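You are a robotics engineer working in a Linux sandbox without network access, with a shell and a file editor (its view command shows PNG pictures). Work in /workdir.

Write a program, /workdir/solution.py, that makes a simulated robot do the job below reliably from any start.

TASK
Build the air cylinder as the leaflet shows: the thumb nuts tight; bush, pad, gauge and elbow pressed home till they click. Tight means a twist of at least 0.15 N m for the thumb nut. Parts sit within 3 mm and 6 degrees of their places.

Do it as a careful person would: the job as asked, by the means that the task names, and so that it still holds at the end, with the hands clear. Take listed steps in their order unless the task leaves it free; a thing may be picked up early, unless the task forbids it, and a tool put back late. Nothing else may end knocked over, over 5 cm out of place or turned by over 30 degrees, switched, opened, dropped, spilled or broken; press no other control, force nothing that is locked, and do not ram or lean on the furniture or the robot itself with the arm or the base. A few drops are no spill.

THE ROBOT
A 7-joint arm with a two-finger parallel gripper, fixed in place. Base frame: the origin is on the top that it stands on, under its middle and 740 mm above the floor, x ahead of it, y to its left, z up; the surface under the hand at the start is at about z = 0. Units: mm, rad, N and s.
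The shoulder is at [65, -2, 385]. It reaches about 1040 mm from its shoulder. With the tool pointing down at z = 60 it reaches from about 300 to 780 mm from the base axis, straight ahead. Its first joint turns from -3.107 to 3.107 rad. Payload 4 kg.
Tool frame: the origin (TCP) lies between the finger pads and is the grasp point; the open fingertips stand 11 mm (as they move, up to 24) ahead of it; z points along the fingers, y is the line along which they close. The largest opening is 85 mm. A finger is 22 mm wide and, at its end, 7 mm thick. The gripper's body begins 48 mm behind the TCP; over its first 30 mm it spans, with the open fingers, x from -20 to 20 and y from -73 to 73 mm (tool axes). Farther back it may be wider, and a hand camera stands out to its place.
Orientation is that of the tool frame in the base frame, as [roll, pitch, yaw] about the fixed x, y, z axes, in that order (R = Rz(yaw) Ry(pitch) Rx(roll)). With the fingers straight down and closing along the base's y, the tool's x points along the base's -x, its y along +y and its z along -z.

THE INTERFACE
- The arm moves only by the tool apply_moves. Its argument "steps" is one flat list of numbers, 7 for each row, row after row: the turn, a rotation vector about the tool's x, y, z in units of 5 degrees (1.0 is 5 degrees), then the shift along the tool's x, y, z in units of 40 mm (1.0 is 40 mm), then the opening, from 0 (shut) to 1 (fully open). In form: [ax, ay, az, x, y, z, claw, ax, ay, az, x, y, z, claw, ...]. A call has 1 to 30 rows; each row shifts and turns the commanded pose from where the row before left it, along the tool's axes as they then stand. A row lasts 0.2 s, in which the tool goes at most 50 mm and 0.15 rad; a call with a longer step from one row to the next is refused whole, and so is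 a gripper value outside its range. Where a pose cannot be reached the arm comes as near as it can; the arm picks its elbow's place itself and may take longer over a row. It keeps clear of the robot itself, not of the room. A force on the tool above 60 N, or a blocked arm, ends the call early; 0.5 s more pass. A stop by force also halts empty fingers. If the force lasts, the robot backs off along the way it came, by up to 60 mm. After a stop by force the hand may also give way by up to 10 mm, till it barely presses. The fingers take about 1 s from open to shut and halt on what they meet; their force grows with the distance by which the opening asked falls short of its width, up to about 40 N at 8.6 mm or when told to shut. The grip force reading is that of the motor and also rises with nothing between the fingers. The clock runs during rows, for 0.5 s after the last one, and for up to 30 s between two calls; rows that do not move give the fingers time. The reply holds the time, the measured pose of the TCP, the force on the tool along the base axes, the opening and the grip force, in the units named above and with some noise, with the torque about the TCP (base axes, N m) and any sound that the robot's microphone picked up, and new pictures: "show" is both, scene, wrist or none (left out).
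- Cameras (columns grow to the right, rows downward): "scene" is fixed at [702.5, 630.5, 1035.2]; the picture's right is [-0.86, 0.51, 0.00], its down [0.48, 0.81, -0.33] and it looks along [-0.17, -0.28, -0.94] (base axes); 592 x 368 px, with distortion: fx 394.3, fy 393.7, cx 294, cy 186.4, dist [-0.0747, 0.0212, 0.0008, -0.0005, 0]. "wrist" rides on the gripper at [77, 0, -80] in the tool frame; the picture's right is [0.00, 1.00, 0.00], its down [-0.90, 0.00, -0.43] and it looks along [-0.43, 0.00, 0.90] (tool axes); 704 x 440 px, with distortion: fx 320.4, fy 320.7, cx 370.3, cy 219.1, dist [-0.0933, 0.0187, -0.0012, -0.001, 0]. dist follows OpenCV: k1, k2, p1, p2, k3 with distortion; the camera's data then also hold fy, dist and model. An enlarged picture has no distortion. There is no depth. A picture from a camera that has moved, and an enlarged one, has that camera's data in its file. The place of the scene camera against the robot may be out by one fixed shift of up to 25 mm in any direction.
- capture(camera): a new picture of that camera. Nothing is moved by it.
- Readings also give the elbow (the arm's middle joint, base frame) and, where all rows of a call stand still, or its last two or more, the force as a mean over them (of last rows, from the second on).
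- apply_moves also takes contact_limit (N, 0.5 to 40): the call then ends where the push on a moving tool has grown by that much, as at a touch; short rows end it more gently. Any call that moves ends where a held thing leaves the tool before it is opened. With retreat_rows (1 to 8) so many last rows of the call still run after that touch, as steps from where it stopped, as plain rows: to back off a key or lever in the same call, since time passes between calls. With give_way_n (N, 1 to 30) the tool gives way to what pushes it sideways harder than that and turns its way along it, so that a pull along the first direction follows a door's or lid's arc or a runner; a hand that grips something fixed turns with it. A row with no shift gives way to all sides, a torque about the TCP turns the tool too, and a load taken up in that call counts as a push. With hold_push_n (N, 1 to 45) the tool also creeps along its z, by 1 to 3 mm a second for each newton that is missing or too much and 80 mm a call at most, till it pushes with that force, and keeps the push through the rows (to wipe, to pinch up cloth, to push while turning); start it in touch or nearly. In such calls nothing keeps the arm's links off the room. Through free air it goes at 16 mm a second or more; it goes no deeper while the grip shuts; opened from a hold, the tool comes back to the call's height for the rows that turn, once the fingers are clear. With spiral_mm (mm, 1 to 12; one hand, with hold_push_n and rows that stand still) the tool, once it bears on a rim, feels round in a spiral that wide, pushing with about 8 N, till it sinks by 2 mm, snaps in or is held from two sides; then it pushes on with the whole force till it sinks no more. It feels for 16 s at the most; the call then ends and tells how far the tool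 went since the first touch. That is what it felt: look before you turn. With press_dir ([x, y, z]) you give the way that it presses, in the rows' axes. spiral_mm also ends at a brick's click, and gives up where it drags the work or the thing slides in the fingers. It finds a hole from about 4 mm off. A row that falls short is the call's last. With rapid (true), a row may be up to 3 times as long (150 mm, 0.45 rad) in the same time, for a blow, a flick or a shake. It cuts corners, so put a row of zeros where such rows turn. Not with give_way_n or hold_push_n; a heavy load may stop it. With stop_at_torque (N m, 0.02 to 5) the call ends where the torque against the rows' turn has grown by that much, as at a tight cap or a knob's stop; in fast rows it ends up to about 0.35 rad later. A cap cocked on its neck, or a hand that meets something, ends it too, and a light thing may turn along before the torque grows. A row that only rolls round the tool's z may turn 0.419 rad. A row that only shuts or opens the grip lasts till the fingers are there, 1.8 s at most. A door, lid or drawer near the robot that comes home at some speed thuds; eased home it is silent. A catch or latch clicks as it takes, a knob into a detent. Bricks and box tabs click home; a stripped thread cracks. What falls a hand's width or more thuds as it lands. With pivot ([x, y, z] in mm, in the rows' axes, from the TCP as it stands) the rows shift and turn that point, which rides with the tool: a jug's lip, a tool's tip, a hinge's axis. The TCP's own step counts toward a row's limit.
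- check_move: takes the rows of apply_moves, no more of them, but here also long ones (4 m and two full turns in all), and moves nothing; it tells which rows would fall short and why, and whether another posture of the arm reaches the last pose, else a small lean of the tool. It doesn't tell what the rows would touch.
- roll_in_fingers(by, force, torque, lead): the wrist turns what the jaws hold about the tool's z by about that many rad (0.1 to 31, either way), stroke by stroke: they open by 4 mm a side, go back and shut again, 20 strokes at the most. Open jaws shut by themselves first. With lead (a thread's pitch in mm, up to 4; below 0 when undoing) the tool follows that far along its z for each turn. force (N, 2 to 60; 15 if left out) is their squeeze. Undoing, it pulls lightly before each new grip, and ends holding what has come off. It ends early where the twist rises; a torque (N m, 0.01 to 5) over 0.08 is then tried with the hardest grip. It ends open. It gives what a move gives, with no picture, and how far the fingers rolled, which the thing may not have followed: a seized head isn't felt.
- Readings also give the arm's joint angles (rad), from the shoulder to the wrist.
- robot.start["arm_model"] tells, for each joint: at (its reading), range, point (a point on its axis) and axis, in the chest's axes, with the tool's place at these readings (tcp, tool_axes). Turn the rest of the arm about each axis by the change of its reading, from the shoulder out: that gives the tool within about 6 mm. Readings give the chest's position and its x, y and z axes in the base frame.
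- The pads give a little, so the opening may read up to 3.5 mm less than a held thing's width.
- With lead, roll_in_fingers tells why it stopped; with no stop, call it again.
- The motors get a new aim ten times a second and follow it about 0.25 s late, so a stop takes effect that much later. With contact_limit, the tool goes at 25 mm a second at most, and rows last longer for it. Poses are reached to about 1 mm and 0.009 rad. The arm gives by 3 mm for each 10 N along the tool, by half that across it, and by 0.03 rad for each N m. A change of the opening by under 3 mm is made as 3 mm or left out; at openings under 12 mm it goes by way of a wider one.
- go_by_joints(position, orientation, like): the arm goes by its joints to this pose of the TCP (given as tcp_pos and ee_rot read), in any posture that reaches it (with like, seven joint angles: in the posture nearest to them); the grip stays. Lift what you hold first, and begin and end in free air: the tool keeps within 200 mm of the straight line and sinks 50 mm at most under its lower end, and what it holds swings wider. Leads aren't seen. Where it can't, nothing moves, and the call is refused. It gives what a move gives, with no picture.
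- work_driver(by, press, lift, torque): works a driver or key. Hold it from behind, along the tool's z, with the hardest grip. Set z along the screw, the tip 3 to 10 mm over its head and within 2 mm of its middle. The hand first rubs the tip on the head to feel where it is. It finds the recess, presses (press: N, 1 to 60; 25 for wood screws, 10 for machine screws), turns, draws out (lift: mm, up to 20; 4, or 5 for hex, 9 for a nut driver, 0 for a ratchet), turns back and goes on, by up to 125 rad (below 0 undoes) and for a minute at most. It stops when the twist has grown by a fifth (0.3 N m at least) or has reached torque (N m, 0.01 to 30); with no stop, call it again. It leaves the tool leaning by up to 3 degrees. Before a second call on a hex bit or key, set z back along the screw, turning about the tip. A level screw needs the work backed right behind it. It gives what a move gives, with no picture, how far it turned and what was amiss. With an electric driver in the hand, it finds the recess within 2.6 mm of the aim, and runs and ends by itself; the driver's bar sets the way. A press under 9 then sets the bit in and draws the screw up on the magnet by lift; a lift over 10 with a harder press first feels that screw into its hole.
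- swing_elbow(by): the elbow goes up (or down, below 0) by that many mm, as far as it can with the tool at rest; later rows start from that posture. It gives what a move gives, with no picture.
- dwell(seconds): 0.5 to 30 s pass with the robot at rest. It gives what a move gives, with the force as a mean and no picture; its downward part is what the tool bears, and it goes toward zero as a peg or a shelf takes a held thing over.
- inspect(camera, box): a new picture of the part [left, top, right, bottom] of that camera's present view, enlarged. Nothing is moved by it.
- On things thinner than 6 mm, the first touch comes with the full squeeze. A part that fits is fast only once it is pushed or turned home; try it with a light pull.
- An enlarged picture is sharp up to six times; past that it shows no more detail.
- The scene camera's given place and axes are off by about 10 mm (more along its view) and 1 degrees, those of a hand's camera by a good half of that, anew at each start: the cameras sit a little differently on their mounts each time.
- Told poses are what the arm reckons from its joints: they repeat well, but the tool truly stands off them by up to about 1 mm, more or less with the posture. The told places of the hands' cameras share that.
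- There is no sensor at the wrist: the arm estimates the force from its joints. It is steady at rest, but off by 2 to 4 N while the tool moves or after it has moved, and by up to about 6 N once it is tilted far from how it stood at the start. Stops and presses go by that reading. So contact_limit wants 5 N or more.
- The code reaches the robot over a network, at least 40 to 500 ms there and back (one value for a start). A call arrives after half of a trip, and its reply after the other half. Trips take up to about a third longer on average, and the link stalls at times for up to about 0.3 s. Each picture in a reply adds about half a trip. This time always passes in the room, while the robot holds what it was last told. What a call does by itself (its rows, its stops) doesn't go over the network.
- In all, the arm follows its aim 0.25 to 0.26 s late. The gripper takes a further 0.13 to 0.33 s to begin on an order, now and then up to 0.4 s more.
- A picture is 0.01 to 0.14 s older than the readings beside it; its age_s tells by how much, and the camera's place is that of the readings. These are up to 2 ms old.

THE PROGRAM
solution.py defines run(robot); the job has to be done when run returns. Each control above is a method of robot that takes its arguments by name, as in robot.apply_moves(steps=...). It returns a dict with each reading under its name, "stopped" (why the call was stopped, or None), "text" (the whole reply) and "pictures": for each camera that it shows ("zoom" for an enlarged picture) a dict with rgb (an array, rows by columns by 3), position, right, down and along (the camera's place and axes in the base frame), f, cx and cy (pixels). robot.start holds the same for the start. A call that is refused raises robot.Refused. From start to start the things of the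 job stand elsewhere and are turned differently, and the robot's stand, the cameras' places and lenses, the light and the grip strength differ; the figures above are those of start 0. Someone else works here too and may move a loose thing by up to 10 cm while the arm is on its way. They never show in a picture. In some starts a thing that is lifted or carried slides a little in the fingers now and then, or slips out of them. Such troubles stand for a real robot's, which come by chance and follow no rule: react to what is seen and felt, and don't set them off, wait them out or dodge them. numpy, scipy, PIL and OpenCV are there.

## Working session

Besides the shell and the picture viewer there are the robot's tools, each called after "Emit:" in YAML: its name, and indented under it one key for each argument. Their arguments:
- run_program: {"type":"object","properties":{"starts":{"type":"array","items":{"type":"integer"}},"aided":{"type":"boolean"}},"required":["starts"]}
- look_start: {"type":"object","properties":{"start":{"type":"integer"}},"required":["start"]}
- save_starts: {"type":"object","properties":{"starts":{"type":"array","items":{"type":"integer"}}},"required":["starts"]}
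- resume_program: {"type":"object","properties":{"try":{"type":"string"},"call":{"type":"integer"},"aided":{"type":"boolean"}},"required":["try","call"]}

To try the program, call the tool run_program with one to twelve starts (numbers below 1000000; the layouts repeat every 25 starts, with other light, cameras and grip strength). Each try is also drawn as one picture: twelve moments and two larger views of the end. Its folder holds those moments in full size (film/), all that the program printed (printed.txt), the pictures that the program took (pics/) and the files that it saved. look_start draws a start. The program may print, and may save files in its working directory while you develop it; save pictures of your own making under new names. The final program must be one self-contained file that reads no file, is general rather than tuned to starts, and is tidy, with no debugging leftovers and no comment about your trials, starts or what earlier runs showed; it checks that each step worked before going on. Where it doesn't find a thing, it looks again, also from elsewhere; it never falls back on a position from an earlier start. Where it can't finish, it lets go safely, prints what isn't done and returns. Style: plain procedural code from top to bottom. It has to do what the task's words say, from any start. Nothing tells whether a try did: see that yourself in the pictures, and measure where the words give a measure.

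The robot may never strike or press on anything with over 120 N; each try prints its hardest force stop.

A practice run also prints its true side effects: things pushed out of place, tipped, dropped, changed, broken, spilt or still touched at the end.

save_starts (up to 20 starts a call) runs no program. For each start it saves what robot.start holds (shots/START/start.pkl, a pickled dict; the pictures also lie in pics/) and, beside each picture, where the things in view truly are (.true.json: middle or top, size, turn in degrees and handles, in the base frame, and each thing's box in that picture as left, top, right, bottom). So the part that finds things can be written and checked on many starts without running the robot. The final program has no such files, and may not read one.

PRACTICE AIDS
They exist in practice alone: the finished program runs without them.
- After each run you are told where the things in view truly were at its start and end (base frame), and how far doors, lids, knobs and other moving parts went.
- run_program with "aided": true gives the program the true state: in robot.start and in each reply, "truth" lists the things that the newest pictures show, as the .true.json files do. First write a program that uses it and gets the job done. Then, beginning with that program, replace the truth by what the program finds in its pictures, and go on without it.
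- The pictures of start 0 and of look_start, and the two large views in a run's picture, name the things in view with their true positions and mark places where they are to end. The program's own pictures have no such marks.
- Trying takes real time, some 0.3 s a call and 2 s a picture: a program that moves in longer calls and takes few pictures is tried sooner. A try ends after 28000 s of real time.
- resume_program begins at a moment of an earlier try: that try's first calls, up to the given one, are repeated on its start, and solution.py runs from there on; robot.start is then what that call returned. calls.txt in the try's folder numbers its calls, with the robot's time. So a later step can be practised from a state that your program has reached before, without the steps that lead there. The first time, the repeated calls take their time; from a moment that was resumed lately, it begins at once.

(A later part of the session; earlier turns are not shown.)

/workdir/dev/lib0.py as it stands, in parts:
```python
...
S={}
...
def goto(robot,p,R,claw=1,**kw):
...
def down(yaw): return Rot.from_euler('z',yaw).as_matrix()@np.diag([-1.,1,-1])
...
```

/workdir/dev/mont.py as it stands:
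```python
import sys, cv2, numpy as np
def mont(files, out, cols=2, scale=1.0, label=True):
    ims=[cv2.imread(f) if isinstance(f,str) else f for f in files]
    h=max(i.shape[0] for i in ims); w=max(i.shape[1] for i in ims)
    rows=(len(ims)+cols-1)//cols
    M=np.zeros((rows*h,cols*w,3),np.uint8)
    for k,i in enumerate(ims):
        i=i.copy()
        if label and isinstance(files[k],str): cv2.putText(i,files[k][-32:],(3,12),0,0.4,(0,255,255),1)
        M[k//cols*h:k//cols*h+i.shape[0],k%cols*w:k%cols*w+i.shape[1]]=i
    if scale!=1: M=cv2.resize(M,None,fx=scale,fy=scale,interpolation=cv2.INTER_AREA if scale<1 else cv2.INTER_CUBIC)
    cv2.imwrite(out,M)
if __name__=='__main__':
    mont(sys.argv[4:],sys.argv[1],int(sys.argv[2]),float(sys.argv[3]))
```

```bash
cd /workdir && cat runs/007_start1/printed.txt | head -32
```

```text
/workdir/runs/007_start1 2 1798264964.6954634
goto [400 200 330] [-1.   0.8  0.8] [ 0.002  0.    -0.002] None [0.63, 0.279, 0.129, 1.785, -0.042, 1.079, 2.653]
goto [400 200 330] [ 0.  -0.6 -0.8] [-0.004 -0.002 -0.004] None [0.812, 0.29, 0.368, 1.792, -0.119, 1.082, 1.436]
goto [400 200 330] [-0.4  0.7  0.2] [ 0.004 -0.     0.003] None [1.005, 0.311, 0.618, 1.798, -0.195, 1.094, 0.223]
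goto [400. 200. 250.] [ 0.4 -0.4 -0.3] [0.004 0.002 0.001] None [0.956, 0.436, 0.581, 1.93, -0.304, 0.866, 0.325]
a 10.4 [ 0.4 -0.4 -0.3] [-0.004 -0.     0.001] [-0.4, 1.7, 1.4] [-0.3, 0.02, -0.05] 85.2 0.0 [0.956, 0.436, 0.581, 1.93, -0.304, 0.866, 0.325] None
still 12.4 [ 1.3 -0.4 -0.1] [-0.003 -0.002  0.001] [-0.5, 2.1, 1.2] [-0.29, -0.01, 0.05] 85.2 0.0 [0.955, 0.435, 0.581, 1.93, -0.304, 0.862, 0.326] None
still 13.6 [ 1.2 -0.5 -0.1] [-0.003 -0.002  0.001] [-0.5, 2.2, 1.3] [-0.29, -0.02, 0.04] 85.2 0.2 [0.955, 0.435, 0.581, 1.93, -0.304, 0.862, 0.326] None
goto [400. 200. 250.] [-0.2 -0.5 -0.4] [ 0.004 -0.     0.001] None [0.958, 0.433, 0.581, 1.936, -0.304, 0.86, 0.323]
corr 14.9 [-0.2 -0.5 -0.4] [-0.003 -0.002  0.001] [-0.7, 1.9, 0.8] [-0.27, 0.04, 0.03] 85.2 0.1 [0.958, 0.433, 0.581, 1.936, -0.304, 0.86, 0.323] None
goto [400. 200. 250.] [-0.1 -0.4 -0.3] [-0.009 -0.002  0.001] None [0.944, 0.431, 0.574, 1.936, -0.316, 0.862, 0.339]
corr 16.0 [-0.1 -0.4 -0.3] [0.008 0.003 0.001] [-0.6, 1.8, 0.1] [-0.25, -0.11, 0.01] 85.2 0.0 [0.944, 0.431, 0.574, 1.936, -0.316, 0.862, 0.339] None
goto [400. 200. 250.] [0.5 0.  0.4] [ 0.004 -0.002 -0.008] None [0.96, 0.433, 0.583, 1.932, -0.304, 0.864, 0.314]
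corr 17.2 [0.5 0.  0.4] [-0.002 -0.004 -0.008] [-0.9, 1.5, 0.0] [-0.28, -0.15, -0.11] 85.2 0.0 [0.96, 0.433, 0.583, 1.932, -0.304, 0.864, 0.314] None
x+.3 18.4 [0.4 0.2 0.4] [-0.002 -0.004 -0.008] [-0.9, 1.7, -0.1] [-0.31, -0.14, -0.11] 85.2 0.1 [0.96, 0.433, 0.583, 1.932, -0.304, 0.864, 0.314] None
x+.3 19.6 [0.4 0.2 0.4] [-0.002 -0.004 -0.008] [-0.8, 1.5, 0.0] [-0.28, -0.12, -0.12] 85.2 0.0 [0.96, 0.433, 0.583, 1.932, -0.304, 0.864, 0.314] None
x+.3 20.8 [0.6 1.  0.4] [-0.002 -0.004 -0.008] [-0.5, 1.3, -0.4] [-0.27, -0.07, -0.08] 85.2 0.1 [0.96, 0.435, 0.581, 1.93, -0.304, 0.864, 0.312] None
x+.3 22.0 [1.6 0.8 0.4] [-0.002 -0.004 -0.008] [-0.9, 1.6, -0.3] [-0.24, -0.07, 0.0] 85.2 0.1 [0.958, 0.435, 0.581, 1.929, -0.304, 0.866, 0.314] None
x+.3 23.3 [1.5 0.8 0.4] [-0.002 -0.004 -0.008] [-0.8, 1.5, -0.4] [-0.23, -0.07, 0.0] 85.2 0.0 [0.958, 0.435, 0.581, 1.929, -0.304, 0.864, 0.314] None
x+.3 24.4 [1.5 0.8 0.3] [-0.002 -0.004 -0.008] [-0.8, 1.4, -0.3] [-0.22, -0.07, 0.0] 85.2 0.0 [0.958, 0.435, 0.581, 1.929, -0.304, 0.864, 0.314] None
x-.3 25.7 [1.5 0.8 0.3] [-0.002 -0.004 -0.008] [-0.7, 1.5, -0.4] [-0.23, -0.05, 0.0] 85.2 0.1 [0.958, 0.435, 0.581, 1.929, -0.304, 0.864, 0.314] None
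x-.3 26.9 [1.5 0.8 0.3] [-0.002 -0.004 -0.008] [-0.7, 1.5, -0.4] [-0.23, -0.06, 0.0] 85.2 0.0 [0.958, 0.435, 0.581, 1.929, -0.304, 0.864, 0.314] None
x-.3 28.1 [1.5 0.8 0.3] [-0.002 -0.004 -0.008] [-0.8, 1.5, -0.5] [-0.22, -0.07, 0.0] 85.2 0.0 [0.958, 0.435, 0.581, 1.929, -0.304, 0.864, 0.314] None
x-.3 29.4 [0.4 1.  0.1] [-0.003 -0.002 -0.008] [-0.8, 1.6, 0.1] [-0.17, -0.09, 0.06] 85.2 0.1 [0.96, 0.435, 0.581, 1.93, -0.304, 0.864, 0.312] None
z+10 30.7 [ 0.1  0.6 -9.7] [-0.003 -0.002 -0.008] [0.1, 1.8, -0.5] [-0.29, 0.08, 0.0] 85.2 0.0 [0.949, 0.45, 0.571, 1.944, -0.318, 0.834, 0.325] None
z+10 31.8 [  0.9   0.4 -20. ] [-0.004 -0.002 -0.008] [-0.4, 1.4, 0.3] [-0.1, 0.01, 0.05] 85.2 0.1 [0.937, 0.469, 0.557, 1.957, -0.332, 0.806, 0.339] None
z+10 33.1 [  0.5   0.7 -29.5] [-0.002 -0.004 -0.008] [-0.1, 0.0, 0.8] [0.04, 0.0, 0.06] 85.2 0.0 [0.927, 0.487, 0.545, 1.969, -0.347, 0.778, 0.351] None
z-10 34.3 [  0.5   0.3 -19.4] [-0.002 -0.004 -0.008] [0.2, -0.2, 0.6] [0.03, 0.08, -0.02] 85.2 0.1 [0.935, 0.468, 0.553, 1.958, -0.33, 0.803, 0.337] None
z-10 35.6 [ 0.4  0.2 -9.6] [-0.002 -0.004 -0.008] [-1.0, -0.6, 0.3] [0.08, -0.08, -0.01] 85.2 0.1 [0.942, 0.449, 0.562, 1.946, -0.314, 0.831, 0.323] None
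z-10 36.8 [0.8 0.1 0.5] [-0.003 -0.002 -0.008] [-0.7, 0.3, 0.2] [-0.14, -0.04, -0.14] 85.2 0.1 [0.949, 0.431, 0.569, 1.93, -0.297, 0.862, 0.307] None
claw0.7 38.4 [0.9 0.2 0.7] [-0.002 -0.004 -0.008] [-0.7, 0.2, 0.1] [-0.13, -0.04, -0.15] 59.2 0.1 [0.949, 0.431, 0.569, 1.93, -0.297, 0.862, 0.307] None
claw0.5 40.0 [0.9 0.2 0.7] [-0.002 -0.004 -0.008] [-0.7, 0.4, 0.1] [-0.14, -0.03, -0.15] 42.4 0.1 [0.949, 0.431, 0.569, 1.93, -0.297, 0.862, 0.307] None
```

```bash
cd /workdir && cat dev/lib0.py > solution.py; cat >> solution.py <<'E'
import time,os
def run(robot):
    t0=time.time()
    S['r']=robot.start
    goto(robot,[450,250,330],down(-1.0))
    goto(robot,[450,250,200],down(-2.2))
    log=[]
    def snap(tag):
        z=robot.inspect(camera='wrist',box=[290,100,450,200])['pictures']['zoom']
        log.append((tag,S['r']['tcp_pos'],S['r']['ee_rot'],S['r']['joint angles'],z))
    snap('0')
    for i in range(7):
        S['r']=robot.apply_moves(steps=[0,0,0,0,0.3/40,0,1]); snap('y+')
    for i in range(7):
        S['r']=robot.apply_moves(steps=[0,0,0,0,-0.3/40,0,1]); snap('y-')
    pickle.dump(log,open('log.pkl','wb'))
    print(t0,time.time(),S['r']['clock'])
E
```

```text
(no output)
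```

Emit:
run_program:
  starts: [1,4,16,23]

```text
start 1: the program ran to its end; ended at 35 s after 31 calls; force stops 0; side effects: none; picture: runs/008_start1/film.png
truly, at the start (base frame, mm): clear barrel middle [399.0, 201.0, 39.0], turned 48.0 degrees; piston middle [353.0, 388.0, 66.0], turned 167.0 degrees; stop tube middle [0.0, 441.0, 10.0], turned 167.0 degrees; bumper ring middle [291.0, 392.0, 5.0], turned 119.0 degrees; return spring middle [222.0, 97.0, 22.0], turned -86.0 degrees; front cap middle [742.0, 283.0, 17.0], turned 76.0 degrees; thumb nut middle [644.0, 83.0, 11.0], turned -16.0 degrees; thumb nut middle [410.0, 386.0, 11.0], turned 82.0 degrees; thumb nut middle [362.0, 56.0, 11.0], turned 21.0 degrees; thumb nut middle [626.0, 484.0, 11.0], turned -156.0 degrees; guide bush middle [280.0, 183.0, 13.0], turned 14.0 degrees; rod pad middle [543.0, 137.0, 10.0], turned 178.0 degrees; small gauge middle [565.0, 275.0, 26.0], turned 89.0 degrees; port elbow middle [491.0, 105.0, 19.0], turned -27.0 degrees; air cylinder leaflet middle [373.0, 594.0, 133.0], turned 0.0 degrees; piston board middle [148.0, 287.0, 14.0], turned 0.0 degrees
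truly, at the end (base frame, mm): clear barrel middle [399.0, 201.0, 39.0], turned 48.0 degrees; piston middle [353.0, 388.0, 66.0], turned 167.0 degrees; bumper ring middle [291.0, 392.0, 5.0], turned 119.0 degrees; return spring middle [222.0, 97.0, 22.0], turned -86.0 degrees; front cap middle [742.0, 283.0, 17.0], turned 76.0 degrees; thumb nut middle [644.0, 83.0, 11.0], turned -16.0 degrees; thumb nut middle [410.0, 386.0, 11.0], turned 82.0 degrees; thumb nut middle [362.0, 56.0, 11.0], turned 21.0 degrees; thumb nut middle [626.0, 484.0, 11.0], turned -156.0 degrees; guide bush middle [280.0, 183.0, 13.0], turned 14.0 degrees; rod pad middle [543.0, 137.0, 10.0], turned 178.0 degrees; small gauge middle [565.0, 275.0, 26.0], turned 89.0 degrees; port elbow middle [491.0, 105.0, 19.0], turned -27.0 degrees; nut board middle [584.0, 304.0, 11.0], turned -3.0 degrees; piston board middle [148.0, 287.0, 14.0], turned 0.0 degrees; air cylinder leaflet middle [373.0, 594.0, 133.0], turned 0.0 degrees
goto [450 250 330] [-0.9  0.7  1.1] [ 0.     0.002 -0.002] None [0.744, 0.431, 0.255, 1.564, -0.113, 1.161, 1.676]
goto [450 250 200] [-0.3 -0.4 -1.2] [-0.004  0.005  0.001] None [0.897, 0.646, 0.506, 1.756, -0.401, 0.85, 0.735]
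1798265056.772559 1798265096.0394208 34.2

start 4: the program ran to its end; ended at 23 s after 31 calls; force stops 0; side effects: none; picture: runs/008_start4/film.png
truly, at the start (base frame, mm): clear barrel middle [407.0, 53.0, 35.0], turned -34.0 degrees; piston middle [256.0, 206.0, 75.0], turned 138.0 degrees; stop tube middle [218.0, 455.0, 10.0], turned -1.0 degrees; bumper ring middle [150.0, 448.0, 5.0], turned -165.0 degrees; return spring middle [439.0, 432.0, 22.0], turned -142.0 degrees; front cap middle [601.0, 12.0, 17.0], turned 80.0 degrees; thumb nut middle [481.0, 192.0, 11.0], turned 140.0 degrees; thumb nut middle [677.0, 280.0, 20.0], turned 70.0 degrees; thumb nut middle [517.0, 385.0, 11.0], turned -130.0 degrees; thumb nut middle [557.0, 106.0, 11.0], turned 106.0 degrees; guide bush middle [351.0, 322.0, 21.0], turned -37.0 degrees; rod pad middle [572.0, 433.0, 10.0], turned -156.0 degrees; small gauge middle [744.0, 343.0, 17.0], turned -63.0 degrees; port elbow middle [704.0, 213.0, 18.0], turned 68.0 degrees; piston board middle [198.0, 287.0, 14.0], turned 0.0 degrees; air cylinder leaflet middle [409.0, 589.0, 133.0], turned -1.0 degrees
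truly, at the end (base frame, mm): clear barrel middle [407.0, 53.0, 35.0], turned -34.0 degrees; piston middle [256.0, 206.0, 75.0], turned 138.0 degrees; stop tube middle [218.0, 455.0, 10.0], turned -1.0 degrees; bumper ring middle [150.0, 448.0, 5.0], turned -165.0 degrees; return spring middle [439.0, 432.0, 22.0], turned -142.0 degrees; front cap middle [601.0, 12.0, 17.0], turned 80.0 degrees; thumb nut middle [481.0, 192.0, 11.0], turned 140.0 degrees; thumb nut middle [677.0, 280.0, 20.0], turned 70.0 degrees; thumb nut middle [517.0, 385.0, 11.0], turned -130.0 degrees; thumb nut middle [557.0, 106.0, 11.0], turned 106.0 degrees; guide bush middle [351.0, 322.0, 21.0], turned -37.0 degrees; small gauge middle [744.0, 343.0, 17.0], turned -63.0 degrees; port elbow middle [704.0, 213.0, 18.0], turned 68.0 degrees; nut board middle [642.0, 287.0, 11.0], turned 0.0 degrees; piston board middle [198.0, 287.0, 14.0], turned 0.0 degrees; air cylinder leaflet middle [409.0, 589.0, 133.0], turned -1.0 degrees
goto [450 250 330] [-0.2 -0.2  0.5] [-0.004 -0.002  0.   ] None [0.665, 0.431, 0.147, 1.559, -0.068, 1.161, 1.637]
goto [450 250 200] [ 0.8  0.7 -0.5] [ 0.002  0.001 -0.007] None [0.85, 0.632, 0.426, 1.752, -0.335, 0.829, 0.668]
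1798265058.5572681 1798265091.407933 22.3

start 16: the program ran to its end; ended at 16 s after 31 calls; force stops 0; side effects: none; picture: runs/008_start16/film.png
truly, at the start (base frame, mm): piston middle [313.0, 51.0, 66.0], turned 42.0 degrees; bumper ring middle [324.0, 421.0, 5.0], turned -31.0 degrees; return spring middle [391.0, 136.0, 22.0], turned 130.0 degrees; front cap middle [400.0, 409.0, 17.0], turned 90.0 degrees; thumb nut middle [489.0, 443.0, 11.0], turned -125.0 degrees; thumb nut middle [592.0, 229.0, 20.0], turned -11.0 degrees; thumb nut middle [533.0, 178.0, 11.0], turned -47.0 degrees; thumb nut middle [656.0, 455.0, 11.0], turned -65.0 degrees; guide bush middle [479.0, 308.0, 21.0], turned 5.0 degrees; rod pad middle [769.0, 215.0, 10.0], turned 174.0 degrees; small gauge middle [762.0, 403.0, 17.0], turned -143.0 degrees; port elbow middle [599.0, 286.0, 18.0], turned -19.0 degrees; nut board middle [642.0, 287.0, 11.0], turned 0.0 degrees; piston board middle [198.0, 287.0, 14.0], turned 0.0 degrees
truly, at the end (base frame, mm): clear barrel middle [83.0, 281.0, 40.0], turned 92.0 degrees; piston middle [313.0, 51.0, 66.0], turned 42.0 degrees; stop tube middle [242.0, 448.0, 10.0], turned -129.0 degrees; bumper ring middle [324.0, 421.0, 5.0], turned -31.0 degrees; return spring middle [391.0, 136.0, 22.0], turned 130.0 degrees; front cap middle [400.0, 409.0, 17.0], turned 90.0 degrees; thumb nut middle [489.0, 443.0, 11.0], turned -125.0 degrees; thumb nut middle [592.0, 229.0, 20.0], turned -11.0 degrees; thumb nut middle [533.0, 178.0, 11.0], turned -47.0 degrees; thumb nut middle [656.0, 455.0, 11.0], turned -65.0 degrees; guide bush middle [479.0, 308.0, 21.0], turned 5.0 degrees; rod pad middle [769.0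, 215.0, 10.0], turned 174.0 degrees; small gauge middle [762.0, 403.0, 17.0], turned -143.0 degrees; port elbow middle [599.0, 286.0, 18.0], turned -19.0 degrees; nut board middle [642.0, 287.0, 11.0], turned 0.0 degrees; piston board middle [198.0, 287.0, 14.0], turned 0.0 degrees
goto [450 250 330] [-0.3  0.8 -0.1] [-0.003 -0.    -0.002] None [0.323, 0.466, -0.372, 1.541, 0.178, 1.171, 1.412]
goto [450 250 200] [ 0.4 -0.2  0.1] [ 0.002  0.003 -0.003] None [0.536, 0.609, -0.047, 1.74, 0.042, 0.796, 0.335]
1798265056.7381856 1798265084.630988 16.3

start 23: the program ran to its end; ended at 23 s after 31 calls; force stops 0; side effects: none; picture: runs/008_start23/film.png
truly, at the start (base frame, mm): clear barrel middle [347.0, 98.0, 35.0], turned 125.0 degrees; piston middle [368.0, 410.0, 66.0], turned -37.0 degrees; stop tube middle [378.0, 305.0, 18.0], turned -43.0 degrees; bumper ring middle [449.0, 378.0, 5.0], turned 13.0 degrees; return spring middle [555.0, 358.0, 22.0], turned 79.0 degrees; front cap middle [715.0, 226.0, 27.0], turned -124.0 degrees; thumb nut middle [542.0, 424.0, 11.0], turned -30.0 degrees; thumb nut middle [436.0, 124.0, 11.0], turned -81.0 degrees; thumb nut middle [619.0, 458.0, 11.0], turned -65.0 degrees; thumb nut middle [529.0, 169.0, 11.0], turned -27.0 degrees; guide bush middle [558.0, 236.0, 21.0], turned 10.0 degrees; rod pad middle [783.0, 50.0, 10.0], turned -32.0 degrees; small gauge middle [810.0, 324.0, 17.0], turned 67.0 degrees; port elbow middle [807.0, 219.0, 9.0], turned -114.0 degrees; piston board middle [248.0, 287.0, 14.0], turned 0.0 degrees
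truly, at the end (base frame, mm): clear barrel middle [347.0, 98.0, 35.0], turned 125.0 degrees; piston middle [368.0, 410.0, 66.0], turned -37.0 degrees; stop tube middle [378.0, 305.0, 18.0], turned -43.0 degrees; bumper ring middle [449.0, 378.0, 5.0], turned 13.0 degrees; return spring middle [555.0, 358.0, 22.0], turned 79.0 degrees; front cap middle [715.0, 226.0, 27.0], turned -124.0 degrees; thumb nut middle [542.0, 424.0, 11.0], turned -30.0 degrees; thumb nut middle [436.0, 124.0, 11.0], turned -81.0 degrees; thumb nut middle [619.0, 458.0, 11.0], turned -65.0 degrees; thumb nut middle [529.0, 169.0, 11.0], turned -27.0 degrees; guide bush middle [558.0, 236.0, 21.0], turned 10.0 degrees; rod pad middle [783.0, 50.0, 10.0], turned -32.0 degrees; small gauge middle [810.0, 324.0, 17.0], turned 67.0 degrees; port elbow middle [807.0, 219.0, 9.0], turned -114.0 degrees; piston board middle [248.0, 287.0, 14.0], turned 0.0 degrees; nut board middle [692.0, 287.0, 11.0], turned 0.0 degrees
goto [450 250 330] [-0.7  0.8 -0.1] [-0.008  0.002  0.001] None [0.204, 0.501, -0.565, 1.536, 0.281, 1.194, 1.323]
goto [450 250 200] [ 1.  -0.5 -0.2] [ 0.    -0.009 -0.007] None [0.429, 0.616, -0.201, 1.747, 0.161, 0.785, 0.229]
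1798265058.5778844 1798265090.683336 22.4
```

```bash
cd /workdir; tail -qn1 runs/0{08,09,10,11}*/printed.txt; python3 - <<'E'
import pickle,glob,cv2,numpy as np
np.set_printoptions(suppress=True,precision=2,linewidth=150)
for f in sorted(glob.glob('runs/*/log.pkl'))[:2]:
    L=pickle.load(open(f,'rb'));print(f)
    z0=L[0][4]; g0=cv2.cvtColor(z0['rgb'],7).astype(np.float32)
    for tag,p,r,q,z in L:
        g=cv2.cvtColor(z['rgb'],7).astype(np.float32)
        W=np.eye(2,3,dtype=np.float32)
        _,W=cv2.findTransformECC(g0,g,W,cv2.MOTION_TRANSLATION)
        # told shift of the table point in the middle
        d=z0['along']+z0['right']*(352-z0['cx'])/z0['f']+z0['down']*(221-z0['cy'])/z0['f']
        s=-(z0['position'][2]-10)/d[2]; P=z0['position']+d*s
        e=P-z['position']; uv=np.array([e@z['right'],e@z['down']])/(e@z['along'])*z['f']+[z['cx'],z['cy']]-[352,221]
        print(tag,'seen',W[:,2]*s/z['f'],'told',uv*s/z['f'],z['position']-z0['position'],np.array(p)-L[0][1])
E
```

```text
1798265056.772559 1798265096.0394208 34.2
1798265056.7381856 1798265084.630988 16.3
1798265058.5778844 1798265090.683336 22.4
1798265058.5572681 1798265091.407933 22.3
runs/008_start1/log.pkl
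0 seen [-0.  0.] told [ 0.01 -0.  ] [0. 0. 0.] [0. 0. 0.]
y+ seen [-0.92  0.27] told [-1.19  0.24] [ 1.1 -0.5  0.1] [ 1.  -0.4  0.3]
y+ seen [-0.92  0.29] told [-1.19  0.27] [ 1.1 -0.5  0.2] [ 1.  -0.4  0.4]
y+ seen [-1.86  0.56] told [-2.09  0.61] [ 2.1 -0.8  0. ] [ 1.7 -0.7  0.4]
y+ seen [-1.82  0.58] told [-2.    0.72] [ 2.1 -0.7  0. ] [ 1.8 -0.7  0.4]
y+ seen [-1.84  0.6 ] told [-2.    0.75] [ 2.1 -0.7  0. ] [ 1.8 -0.7  0.4]
y+ seen [-3.11 -0.07] told [-3.25 -0.21] [ 2.5 -2.   0.1] [ 2.5 -2.   0.2]
y+ seen [-3.1  -0.07] told [-3.22 -0.24] [ 2.5 -2.   0.1] [ 2.5 -2.   0.3]
y- seen [-3.09 -0.08] told [-3.22 -0.25] [ 2.5 -2.   0.1] [ 2.5 -2.   0.3]
y- seen [-3.09 -0.07] told [-3.22 -0.22] [ 2.5 -2.   0.1] [ 2.5 -2.   0.3]
y- seen [-2.16 -0.32] told [-2.47 -0.26] [ 1.8 -1.7  0. ] [ 1.6 -1.7  0.2]
y- seen [-1.85  0.54] told [-2.11  0.4 ] [ 1.9 -0.9 -0.1] [ 1.6 -0.6  0.1]
y- seen [-1.85  0.56] told [-2.1   0.41] [ 1.9 -0.9  0. ] [ 1.7 -0.7  0.1]
y- seen [-0.91  0.33] told [-1.25  0.35] [ 1.1 -0.5 -0.2] [ 1.  -0.5  0.1]
y- seen [-0.91  0.3 ] told [-1.22  0.33] [ 1.1 -0.5 -0.3] [ 1.  -0.6  0.1]
runs/008_start16/log.pkl
0 seen [-0. -0.] told [ 0.01 -0.02] [0. 0. 0.] [0. 0. 0.]
y+ seen [-0.58  0.15] told [-0.21  0.07] [-0.1 -0.1  0.5] [ 0.3 -0.2  0.5]
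y+ seen [-0.58  0.11] told [-0.18  0.04] [-0.1 -0.1  0.4] [ 0.3 -0.2  0.5]
y+ seen [-1.83  0.29] told [-1.37  0.11] [ 0.9 -0.8  0.3] [ 1.4 -0.8  0.5]
y+ seen [-1.65  0.21] told [-1.24  0.09] [ 0.8 -0.7  0.2] [ 1.3 -0.8  0.3]
y+ seen [-1.66  0.22] told [-1.27  0.11] [ 0.8 -0.7  0.3] [ 1.3 -0.8  0.4]
y+ seen [-1.66  0.22] told [-1.27  0.13] [ 0.8 -0.7  0.2] [ 1.3 -0.8  0.3]
y+ seen [-2.82  0.38] told [-2.32  0.4 ] [ 1.8 -1.1  0.2] [ 2.1 -1.2  0.3]
y- seen [-2.77  0.36] told [-2.35  0.4 ] [ 1.8 -1.1  0.2] [ 2.1 -1.2  0.3]
y- seen [-1.47  0.21] told [-0.91  0.14] [ 0.6 -0.4  0.3] [ 1.3 -0.7  0.6]
y- seen [-1.68  0.28] told [-1.04  0.16] [ 0.7 -0.5  0.4] [ 1.5 -0.8  0.7]
y- seen [-1.65  0.25] told [-1.04  0.15] [ 0.7 -0.5  0.3] [ 1.5 -0.8  0.6]
y- seen [-1.64  0.25] told [-1.02  0.15] [ 0.7 -0.5  0.3] [ 1.5 -0.8  0.6]
y- seen [-0.43  0.08] told [-0.17  0.12] [-0.1 -0.1  0.2] [ 0.3 -0.2  0.5]
y- seen [-0.56  0.14] told [-0.16  0.13] [-0.1 -0.1  0.2] [ 0.4 -0.3  0.5]tail: cannot open 'runs/009*/printed.txt' for reading: No such file or directory
tail: cannot open 'runs/010*/printed.txt' for reading: No such file or directory
tail: cannot open 'runs/011*/printed.txt' for reading: No such file or directory
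```

```bash
cd /workdir
cat > dev/lib1.py <<'E'
import numpy as np, cv2, pickle, time
from scipy.spatial.transform import Rotation as Rot
S={}
def rv(v): return Rot.from_rotvec(v).as_matrix()
def pose(r): return np.array(r['tcp_pos'],float), Rot.from_euler('xyz',r['ee_rot']).as_matrix()
def wrap(a): return (a+np.pi)%(2*np.pi)-np.pi
SH=np.array([60.,0,385]); LA,LB,LC=420.8,314.3,309.5
def ik(p,R):
    W=p-LC*R[:,2]-SH; d=np.linalg.norm(W)
    if not 250<d<730: return None
    q1=np.arctan2(W[1],W[0]); q4=np.arccos((d*d-LA*LA-LB*LB)/(2*LA*LB))
    q2=np.arctan2(np.hypot(W[0],W[1]),W[2])-np.arctan2(LB*np.sin(q4),LA+LB*np.cos(q4))
    F=rv([0,0,q1])@rv([0,q2+q4,0])
    M=F.T@R@np.diag([-1.,-1,1])
    a,b,c=Rot.from_matrix(M).as_euler('ZYZ')
    if abs(a)>np.pi/2+0.5: a,b,c=wrap(a+np.pi),-b,wrap(c+np.pi)
    return np.array([q1,q2,0,q4,-a,b,-c])
def down(yaw): return rv([0,0,yaw])@np.diag([1.,-1,-1])   # tool x points along yaw
def rows_to(p0,R0,p1,R1,claw,step=45,ang=0.14):
    r=Rot.from_matrix(R0.T@R1).as_rotvec()
    n=max(1,int(np.ceil(max(np.linalg.norm(p1-p0)/step,np.linalg.norm(r)/ang))))
    out=[];R=R0
    for i in range(n):
        out.append(list(np.degrees(r/n)/5)+list(R.T@(p1-p0)/n/40)+[claw])
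        R=R@rv(r/n)
    return out
def goto(robot,p,R,claw=1,**kw):
    p0,R0=pose(S['r'])
    rows=rows_to(p0,R0,np.array(p,float),R,claw)
    for i in range(0,len(rows),30):
        S['r']=robot.apply_moves(steps=[float(x) for r in rows[i:i+30] for x in r],**kw)
    return S['r']
def jgo(robot,p,R):
    q=ik(np.array(p,float),R)
    S['r']=robot.go_by_joints(position=[float(x) for x in p],orientation=[float(x) for x in Rot.from_matrix(R).as_euler('xyz')],like=[float(x) for x in q])
    return q
CAMP=np.array([77,0,-80.]); CAMR=np.array([[0,1,0],[-0.9025,0,-0.4307],[-0.4307,0,0.9025]]).T
def cam_now():
    p,R=pose(S['r']); c=dict(S['lens']); Rc=R@CAMR
    c.update(position=p+R@CAMP,right=Rc[:,0],down=Rc[:,1],along=Rc[:,2]); return c
def proj(pic,P):
    d=np.atleast_2d(P)-pic['position']
    x=d@pic['right']/(d@pic['along']); y=d@pic['down']/(d@pic['along'])
    if 'dist' in pic:
        k1,k2,p1,p2,k3=pic['dist']; r2=x*x+y*y; g=1+k1*r2+k2*r2*r2+k3*r2**3
        x,y=x*g+2*p1*x*y+p2*(r2+2*x*x),y*g+p1*(r2+2*y*y)+2*p2*x*y
    return np.c_[x*pic['f']+pic['cx'],y*pic.get('fy',pic['f'])+pic['cy']]
def zoom(robot,P,size):
    pic=cam_now(); P=np.array(P,float)
    u,v=proj(pic,P)[0]
    H,W=pic['rgb'].shape[:2]
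    h=np.clip(size*pic['f']/((P-pic['position'])@pic['along']),H/6,H); w=h*W/H
    l=np.clip(u-w/2,0,W-w); t=np.clip(v-h/2,0,H-h)
    return robot.inspect(camera='wrist',box=[int(l),int(t),int(l+w),int(t+h)])
def aim(P,dist,yaw,tilt=0):
    R=down(yaw)@rv([0,tilt,0]); a=R@CAMR[:,2]
    return np.array(P)-a*dist-R@CAMP,R
E
python3 - <<'E'
import sys,pickle; sys.path.insert(0,'dev')
from lib1 import *
np.set_printoptions(suppress=True,precision=3,linewidth=150)
for s in (0,3,13):
    d=pickle.load(open(f'shots/{s}/start.pkl','rb')); print(ik(*pose(d)),d['joint angles'], d['pictures']['wrist']['rgb'].shape,d['pictures']['wrist']['f'],d['pictures']['scene']['rgb'].shape)
print(ik(np.array([373.9, 413.2, 294.0]),Rot.from_euler('xyz',[3.14, -1.075, 1.576]).as_matrix()),[0.344, 0.593, -0.101, 2.19, -1.768, 0.909, 2.751])
print(ik(np.array([400.3, 99.7, 300.7]),Rot.from_euler('xyz',[3.137, -0.002, 0.302]).as_matrix()),[0.161, 0.244, -0.154, 1.953, 0.052, 0.946, -0.037])
for s in range(25):
    d=pickle.load(open(f'shots/{s}/start.pkl','rb')); c=d['pictures']['scene']; w=d['pictures']['wrist']; p,R=pose(d)
    print(s,(c['position']-c['along']*c['position'][2]/c['along'][2]).round(0),R.T@(w['position']-p),R.T@w['along'],w['f'],w['cx'],w['cy'],w['rgb'].shape,d['arm_model']['point'][0])
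E
```

```text
[1.246 0.364 0.    1.619 0.    1.159 1.895] [1.19, 0.367, -0.073, 1.618, 0.028, 1.159, 1.873] (440, 704, 3) 320.4 (368, 592, 3)
[-0.027  0.511  0.     1.549  0.001  1.081 -3.115] [-0.651, 0.812, -1.169, 1.522, 0.761, 1.318, 2.541] (440, 704, 3) 320.4 (368, 592, 3)
[-1.879  0.416  0.     1.41  -0.002  1.316 -1.261] [-1.836, 0.415, 0.068, 1.41, -0.03, 1.318, -1.234] (440, 704, 3) 320.4 (368, 592, 3)
[ 0.421  0.588  0.     2.191 -1.773  0.963  2.736] [0.344, 0.593, -0.101, 2.19, -1.768, 0.909, 2.751]
[0.289 0.237 0.    1.958 0.006 0.944 0.01 ] [0.161, 0.244, -0.154, 1.953, 0.052, 0.946, -0.037]
0 [517. 319.   0.] [ 77.      0.421 -80.1  ] [-0.431  0.     0.903] 320.4 370.3 219.1 (440, 704, 3) [60.0, 0.0, -128.3]
1 [433. 286.   0.] [ 76.599  -0.295 -79.701] [-0.431  0.     0.902] 320.4 370.3 219.1 (440, 704, 3) [60.0, 0.0, -128.3]
2 [624.  93.   0.] [ 76.6    -0.078 -80.   ] [-0.43   0.     0.903] 320.4 370.3 219.1 (440, 704, 3) [60.0, 0.0, -128.3]
3 [ 538. -226.    0.] [ 76.5    -0.116 -80.2  ] [-0.431 -0.001  0.902] 320.4 370.3 219.1 (440, 704, 3) [60.0, 0.0, -128.3]
4 [395. 220.   0.] [ 77.     -0.222 -79.8  ] [-0.43  -0.002  0.903] 320.4 370.3 219.1 (440, 704, 3) [60.0, 0.0, -128.3]
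5 [549. 210.   0.] [ 76.7    -0.118 -80.2  ] [-0.43   0.     0.903] 320.4 370.3 219.1 (440, 704, 3) [60.0, 0.0, -128.3]
6 [525. 165.   0.] [ 76.859  -0.403 -79.746] [-0.43   0.     0.903] 320.4 370.3 219.1 (440, 704, 3) [60.0, 0.0, -128.3]
7 [ 490. -212.    0.] [ 76.8    -0.302 -79.9  ] [-0.431  0.001  0.902] 320.4 370.3 219.1 (440, 704, 3) [60.0, 0.0, -128.3]
8 [ 562. -198.    0.] [ 76.74   -0.295 -79.754] [-0.429  0.     0.903] 320.4 370.3 219.1 (440, 704, 3) [60.0, 0.0, -128.3]
9 [ 592. -304.    0.] [ 76.8     0.387 -80.   ] [-0.428 -0.001  0.904] 320.4 370.3 219.1 (440, 704, 3) [60.0, 0.0, -128.3]
10 [230. 293.   0.] [ 76.7     0.213 -80.1  ] [-0.43  -0.     0.903] 320.4 370.3 219.1 (440, 704, 3) [60.0, 0.0, -128.3]
11 [294. 245.   0.] [ 77.2     0.298 -80.   ] [-0.431  0.     0.903] 320.4 370.3 219.1 (440, 704, 3) [60.0, 0.0, -128.3]
12 [467. 266.   0.] [ 77.5    -0.071 -80.   ] [-0.431  0.001  0.902] 320.4 370.3 219.1 (440, 704, 3) [60.0, 0.0, -128.3]
13 [ 203. -470.    0.] [ 76.739   0.39  -80.154] [-0.429  0.001  0.903] 320.4 370.3 219.1 (440, 704, 3) [60.0, 0.0, -128.3]
14 [ 529. -202.    0.] [ 76.54    0.236 -80.253] [-0.429  0.     0.903] 320.4 370.3 219.1 (440, 704, 3) [60.0, 0.0, -128.3]
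15 [538. 126.   0.] [ 76.9    -0.187 -79.9  ] [-0.431  0.001  0.903] 320.4 370.3 219.1 (440, 704, 3) [60.0, 0.0, -128.3]
16 [355. 258.   0.] [ 76.5     0.002 -80.   ] [-0.43  -0.001  0.903] 320.4 370.3 219.1 (440, 704, 3) [60.0, 0.0, -128.3]
17 [369. 329.   0.] [ 76.64    0.03  -79.953] [-0.429  0.     0.903] 320.4 370.3 219.1 (440, 704, 3) [60.0, 0.0, -128.3]
18 [603. 169.   0.] [ 77.3     0.398 -79.9  ] [-0.431  0.001  0.902] 320.4 370.3 219.1 (440, 704, 3) [60.0, 0.0, -128.3]
19 [636. 140.   0.] [ 77.062   0.445 -80.246] [-0.43   0.002  0.903] 320.4 370.3 219.1 (440, 704, 3) [60.0, 0.0, -128.3]
20 [516. 263.   0.] [ 77.3    -0.125 -80.2  ] [-0.431  0.002  0.902] 320.4 370.3 219.1 (440, 704, 3) [60.0, 0.0, -128.3]
21 [ 550. -245.    0.] [ 76.92    0.502 -79.977] [-0.431 -0.001  0.902] 320.4 370.3 219.1 (440, 704, 3) [60.0, 0.0, -128.3]
22 [584. 363.   0.] [ 76.7    -0.298 -80.3  ] [-0.43   0.001  0.903] 320.4 370.3 219.1 (440, 704, 3) [60.0, 0.0, -128.3]
23 [479. 270.   0.] [ 76.34    0.469 -79.753] [-0.43  -0.001  0.903] 320.4 370.3 219.1 (440, 704, 3) [60.0, 0.0, -128.3]
24 [494. 395.   0.] [ 77.14   -0.298 -79.855] [-0.431 -0.     0.902] 320.4 370.3 219.1 (440, 704, 3) [60.0, 0.0, -128.3]
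```

```bash
cd /workdir && cat dev/lib1.py > solution.py; cat >> solution.py <<'E'
def ok(p,R):
    q=ik(p,R)
    return q is not None and abs(q[5])<1.95 and abs(q[6])<2.9 and abs(q[4])<2.9
def run(robot):
    S['r']=robot.start; S['lens']=robot.start['pictures']['wrist']
    log=[]
    T={}
    def snap(tag,P,size):
        r=zoom(robot,P,size); z=r['pictures']['zoom']
        log.append((tag,S['r']['tcp_pos'],S['r']['ee_rot'],S['r']['joint angles'],z))
        for t in r['truth']: T[(t['name'],tuple(t['centre']))]=t
    F=np.array([365,287,40.]); az=np.arctan2(287,305)
    for yaw,tilt in ((0,0),(1.2,0),(2.4,0),(-1.2,0),(-2.4,0),(-2.2,0.45),(-1.4,0.5),(-2.2,-0.4),(0,-0.4),(-0.6,0.5)):
        p,R=aim(F,330 if tilt<=0 else 380,az+yaw,tilt)
        if not ok(p,R) or p[1]>440: print('skip',yaw,tilt); continue
        jgo(robot,p,R); print(p.round(),S['r']['stopped'])
        robot.dwell(seconds=0.5)
        snap('fix',F,170)
        snap('wide',F,400)
    seen=set()
    for t in list(T.values()):
        key=(t['name'],t['tilt'])
        if key in seen or 'leaflet' in t['name']: continue
        seen.add(key)
        P=np.array(t['centre']); n=0
        az=np.arctan2(P[1],P[0]-60)
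        for tilt in (0,0.55):
          for yaw in ((0,1,-1,2,-2) if tilt==0 else (2.6,-2.6,2,-2,1.3,-1.3,0.6,-0.6,0)):
            p,R=aim(P,290 if tilt==0 else 300,az+yaw,tilt)
            if p[2]<175: p,R=aim(P,400,az+yaw,tilt)
            if not ok(p,R) or p[1]>430 or (p+R@CAMP)[1]>450 or (p-LC*R[:,2])[1]>480: continue
            try: jgo(robot,p,R)
            except robot.Refused as e: print(e); continue
            robot.dwell(seconds=0.5)
            snap(t['name'],P,max(t['size'])*1.2+15); break
    pickle.dump((log,list(T.values())),open('log.pkl','wb'))
E
```

```text
(no output)
```

Emit:
run_program:
  starts: [1]
  aided: true

```text
start 1: the program ran to its end; ended at 392 s after 123 calls; force stops 0; side effects: none; picture: runs/009_start1/film.png
truly, at the start (base frame, mm): clear barrel middle [399.0, 201.0, 39.0], turned 48.0 degrees; piston middle [353.0, 388.0, 66.0], turned 167.0 degrees; stop tube middle [0.0, 441.0, 10.0], turned 167.0 degrees; bumper ring middle [291.0, 392.0, 5.0], turned 119.0 degrees; return spring middle [222.0, 97.0, 22.0], turned -86.0 degrees; front cap middle [742.0, 283.0, 17.0], turned 76.0 degrees; thumb nut middle [644.0, 83.0, 11.0], turned -16.0 degrees; thumb nut middle [410.0, 386.0, 11.0], turned 82.0 degrees; thumb nut middle [362.0, 56.0, 11.0], turned 21.0 degrees; thumb nut middle [626.0, 484.0, 11.0], turned -156.0 degrees; guide bush middle [280.0, 183.0, 13.0], turned 14.0 degrees; rod pad middle [543.0, 137.0, 10.0], turned 178.0 degrees; small gauge middle [565.0, 275.0, 26.0], turned 89.0 degrees; port elbow middle [491.0, 105.0, 19.0], turned -27.0 degrees; air cylinder leaflet middle [373.0, 594.0, 133.0], turned 0.0 degrees; piston board middle [148.0, 287.0, 14.0], turned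 0.0 degrees
truly, at the end (base frame, mm): clear barrel middle [399.0, 201.0, 39.0], turned 48.0 degrees; piston middle [353.0, 388.0, 66.0], turned 167.0 degrees; stop tube middle [0.0, 441.0, 10.0], turned 167.0 degrees; bumper ring middle [291.0, 392.0, 5.0], turned 119.0 degrees; return spring middle [222.0, 97.0, 22.0], turned -86.0 degrees; front cap middle [742.0, 283.0, 17.0], turned 76.0 degrees; thumb nut middle [644.0, 83.0, 11.0], turned -16.0 degrees; thumb nut middle [410.0, 386.0, 11.0], turned 82.0 degrees; thumb nut middle [362.0, 56.0, 11.0], turned 21.0 degrees; thumb nut middle [626.0, 484.0, 11.0], turned -156.0 degrees; guide bush middle [280.0, 183.0, 13.0], turned 14.0 degrees; rod pad middle [543.0, 137.0, 10.0], turned 178.0 degrees; small gauge middle [565.0, 275.0, 26.0], turned 89.0 degrees; port elbow middle [491.0, 105.0, 19.0], turned -27.0 degrees; piston board middle [148.0, 287.0, 14.0], turned 0.0 degrees; red coil cap middle [-45.0, 255.0, 16.0], turned 0.0 degrees
[412. 332. 258.] None
[341. 347. 258.] None
[300. 286. 258.] None
[424. 259. 258.] None
[360. 222. 258.] None
[360. 323. 314.] None
[325. 317. 312.] None
[383. 143. 215.] None
[470. 386. 215.] None
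[316. 279. 312.] None
it found no way there; nothing moved
it found no way there; nothing moved
```

```bash
cd /workdir; head -12 runs/009_start1/calls.txt; python3 - <<'E'
import sys,pickle; sys.path.insert(0,'dev')
from lib1 import *
from mont import mont
np.set_printoptions(suppress=True,precision=2,linewidth=150)
L,T=pickle.load(open('runs/009_start1/log.pkl','rb'))
ims=[]
for i,(tag,p,e,q,z) in enumerate(L):
    p=np.array(p);R=Rot.from_euler('xyz',e).as_matrix()
    print(i,tag,R.T@(z['position']-p),z['f'],np.array(q))
    if tag not in('fix','wide') and 'board' not in tag and 'coil' not in tag:
        im=z['rgb'][:,132:572,::-1].copy(); im=cv2.resize(im,(330,330),interpolation=cv2.INTER_AREA); cv2.putText(im,f'{i} {tag}',(3,14),0,.5,(0,255,255),1); ims.append(im)
mont(ims,'dev/a.png',6)
E
```

```text
1 6.3 s go_by_joints
2 7.9 s dwell
3 8.3 s inspect
4 9.0 s inspect
5 13.7 s go_by_joints
6 15.2 s dwell
7 15.7 s inspect
8 16.4 s inspect
9 21.2 s go_by_joints
10 22.8 s dwell
11 23.3 s inspect
12 24.1 s inspect
0 fix [ 76.74   0.28 -79.61] 835.2 [ 0.74  0.56 -0.01  1.6   0.    0.99 -0.  ]
1 wide [ 76.74   0.28 -79.61] 325.5 [ 0.74  0.56 -0.01  1.6   0.    0.99 -0.  ]
2 fix [ 76.01   0.49 -79.5 ] 838.2 [ 0.91  0.48  0.03  1.74 -0.02  0.92  1.09]
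3 wide [ 76.01   0.49 -79.5 ] 326.6 [ 0.91  0.48  0.03  1.74 -0.02  0.92  1.09]
4 fix [ 76.36   0.29 -79.25] 835.0 [ 0.81  0.35 -0.08  1.97  0.03  0.82  2.25]
5 wide [ 76.26   0.29 -79.25] 325.4 [ 0.81  0.35 -0.08  1.97  0.03  0.82  2.25]
6 fix [ 77.04   0.09 -79.85] 835.0 [ 0.62  0.48  0.01  1.74 -0.01  0.92 -1.05]
7 wide [ 77.04   0.09 -79.85] 325.3 [ 0.62  0.48  0.01  1.74 -0.01  0.92 -1.05]
8 fix [ 77.06  -0.26 -79.53] 835.2 [ 0.67  0.34  0.04  1.97 -0.02  0.82 -2.26]
9 wide [ 77.06  -0.26 -79.53] 324.9 [ 0.67  0.34  0.04  1.97 -0.02  0.82 -2.26]
10 fix [ 77.16   0.02 -79.41] 963.9 [ 1.04  0.64  0.05  1.36  0.25  1.5  -2.5 ]
11 wide [ 77.16   0.02 -79.41] 382.0 [ 1.04  0.64  0.05  1.36  0.25  1.5  -2.5 ]
12 fix [ 77.17  -0.02 -79.23] 963.9 [ 1.22  0.43  0.    1.76  0.52  1.16 -2.13]
13 wide [ 77.17  -0.02 -79.23] 382.0 [ 1.22  0.43  0.    1.76  0.52  1.16 -2.13]
14 fix [ 76.93  -0.38 -79.76] 832.0 [ 0.07  0.43  0.    2.16 -0.66  0.69 -0.96]
15 wide [ 76.93  -0.38 -79.76] 324.3 [ 0.07  0.43  0.    2.16 -0.66  0.69 -0.96]
16 fix [ 76.66   0.68 -79.97] 831.8 [ 0.74  1.12 -0.04  0.68  0.03  1.75 -0.01]
17 wide [ 76.55   0.61 -80.03] 324.2 [ 0.74  1.12 -0.04  0.68  0.03  1.75 -0.01]
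18 fix [ 77.48   0.05 -79.68] 963.9 [ 1.18  0.12  0.02  2.22  0.73  0.65 -1.57]
19 wide [ 77.48   0.05 -79.68] 382.0 [ 1.18  0.12  0.02  2.22  0.73  0.65 -1.57]
20 clear barrel [ 76.7    0.38 -79.8 ] 1275.9 [ 0.53  0.53 -0.01  1.8   0.01  0.81 -0.01]
21 clear barrel [ 76.51  -0.22 -79.89] 1322.1 [ 0.31  0.87 -0.07  1.25 -0.14  1.54  2.81]
22 piston [ 77.34   0.02 -79.68] 717.7 [ 0.84  0.63  0.    1.51 -0.01  1.   -0.91]
23 piston [ 76.69  -0.85 -79.6 ] 743.3 [ 0.74  1.09 -0.08  0.67 -0.14  1.88  2.72]
24 stop tube [ 77.03  -0.02 -79.85] 1918.6 [ 1.61  0.56  0.02  1.88 -0.02  0.7  -1.87]
25 stop tube [ 76.45  -0.19 -79.91] 1904.3 [ 1.22  0.47 -0.05  2.34 -1.51  0.45  2.48]
26 bumper ring [ 76.89   0.25 -79.85] 1904.3 [ 0.95  0.66  0.01  1.69 -0.01  0.79 -0.91]
27 bumper ring [ 76.18  -0.4  -79.79] 1920.1 [ 0.66  0.9  -0.06  1.32 -0.35  1.33  2.48]
28 return spring [ 77.23   0.33 -79.35] 1904.3 [ 0.54  0.23  0.01  2.45 -0.01  0.46  0.02]
29 return spring [ 76.35   0.09 -79.63] 1918.6 [-0.12  0.49 -0.05  2.18 -0.3   0.97  2.83]
30 front cap [ 76.34   0.04 -79.99] 1173.3 [ 0.09  1.25 -0.01  0.46 -0.54  1.46  1.67]
31 thumb nut [ 77.     0.02 -79.83] 1904.3 [ 0.14  0.97  0.01  0.99 -0.01  1.18  0.01]
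32 thumb nut [ 76.58   0.27 -79.67] 1920.1 [-0.14  1.24 -0.01  0.51 -0.41  1.75  2.28]
33 thumb nut [ 77.22   0.27 -79.39] 1918.6 [ 0.77  0.78  0.02  1.42 -0.02  0.95 -0.9 ]
34 thumb nut [ 76.51  -0.29 -79.66] 1918.6 [ 0.5   1.03 -0.05  1.   -0.36  1.5   2.39]
35 guide bush [ 76.45   0.4  -79.4 ] 1901.7 [ 0.7   0.41  0.01  2.17 -0.01  0.56  0.01]
36 guide bush [ 76.31   0.09 -79.59] 1904.3 [ 0.17  0.62 -0.06  1.92 -0.34  1.07  2.7 ]
37 rod pad [ 76.69   0.37 -80.09] 1918.6 [ 0.28  0.78  0.01  1.41 -0.01  0.95  0.01]
38 rod pad [ 76.4    0.25 -79.72] 1918.6 [ 0.1   1.2  -0.06  0.61 -0.15  1.84  2.74]
39 small gauge [ 77.04   0.37 -79.63] 1904.3 [ 0.5   0.92  0.    1.05 -0.    1.17  0.  ]
40 small gauge [ 76.38   0.13 -79.91] 1918.6 [ 0.2   1.17 -0.04  0.63 -0.37  1.71  2.29]
41 port elbow [ 77.08   0.55 -79.58] 1918.6 [ 0.24  0.66  0.01  1.64 -0.02  0.85  0.02]
42 port elbow [ 76.46  -0.38 -79.8 ] 1918.6 [ 0.04  1.01 -0.04  1.01 -0.16  1.64  2.79]
43 nut board [ 76.91   0.64 -79.85] 377.9 [ 0.53  1.02  0.01  0.89 -0.01  1.23  0.01]
44 nut board [ 76.08   0.43 -80.01] 394.5 [ 0.24  1.35 -0.1   0.27 -0.34  1.87  2.21]
45 piston board [ 77.07   0.26 -79.51] 378.0 [ 1.26  0.43 -0.01  2.13  0.    0.59  0.  ]
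46 piston board [ 76.48  -0.2  -79.55] 393.8 [ 0.76  0.64 -0.07  1.87 -0.34  1.09  2.68]
```

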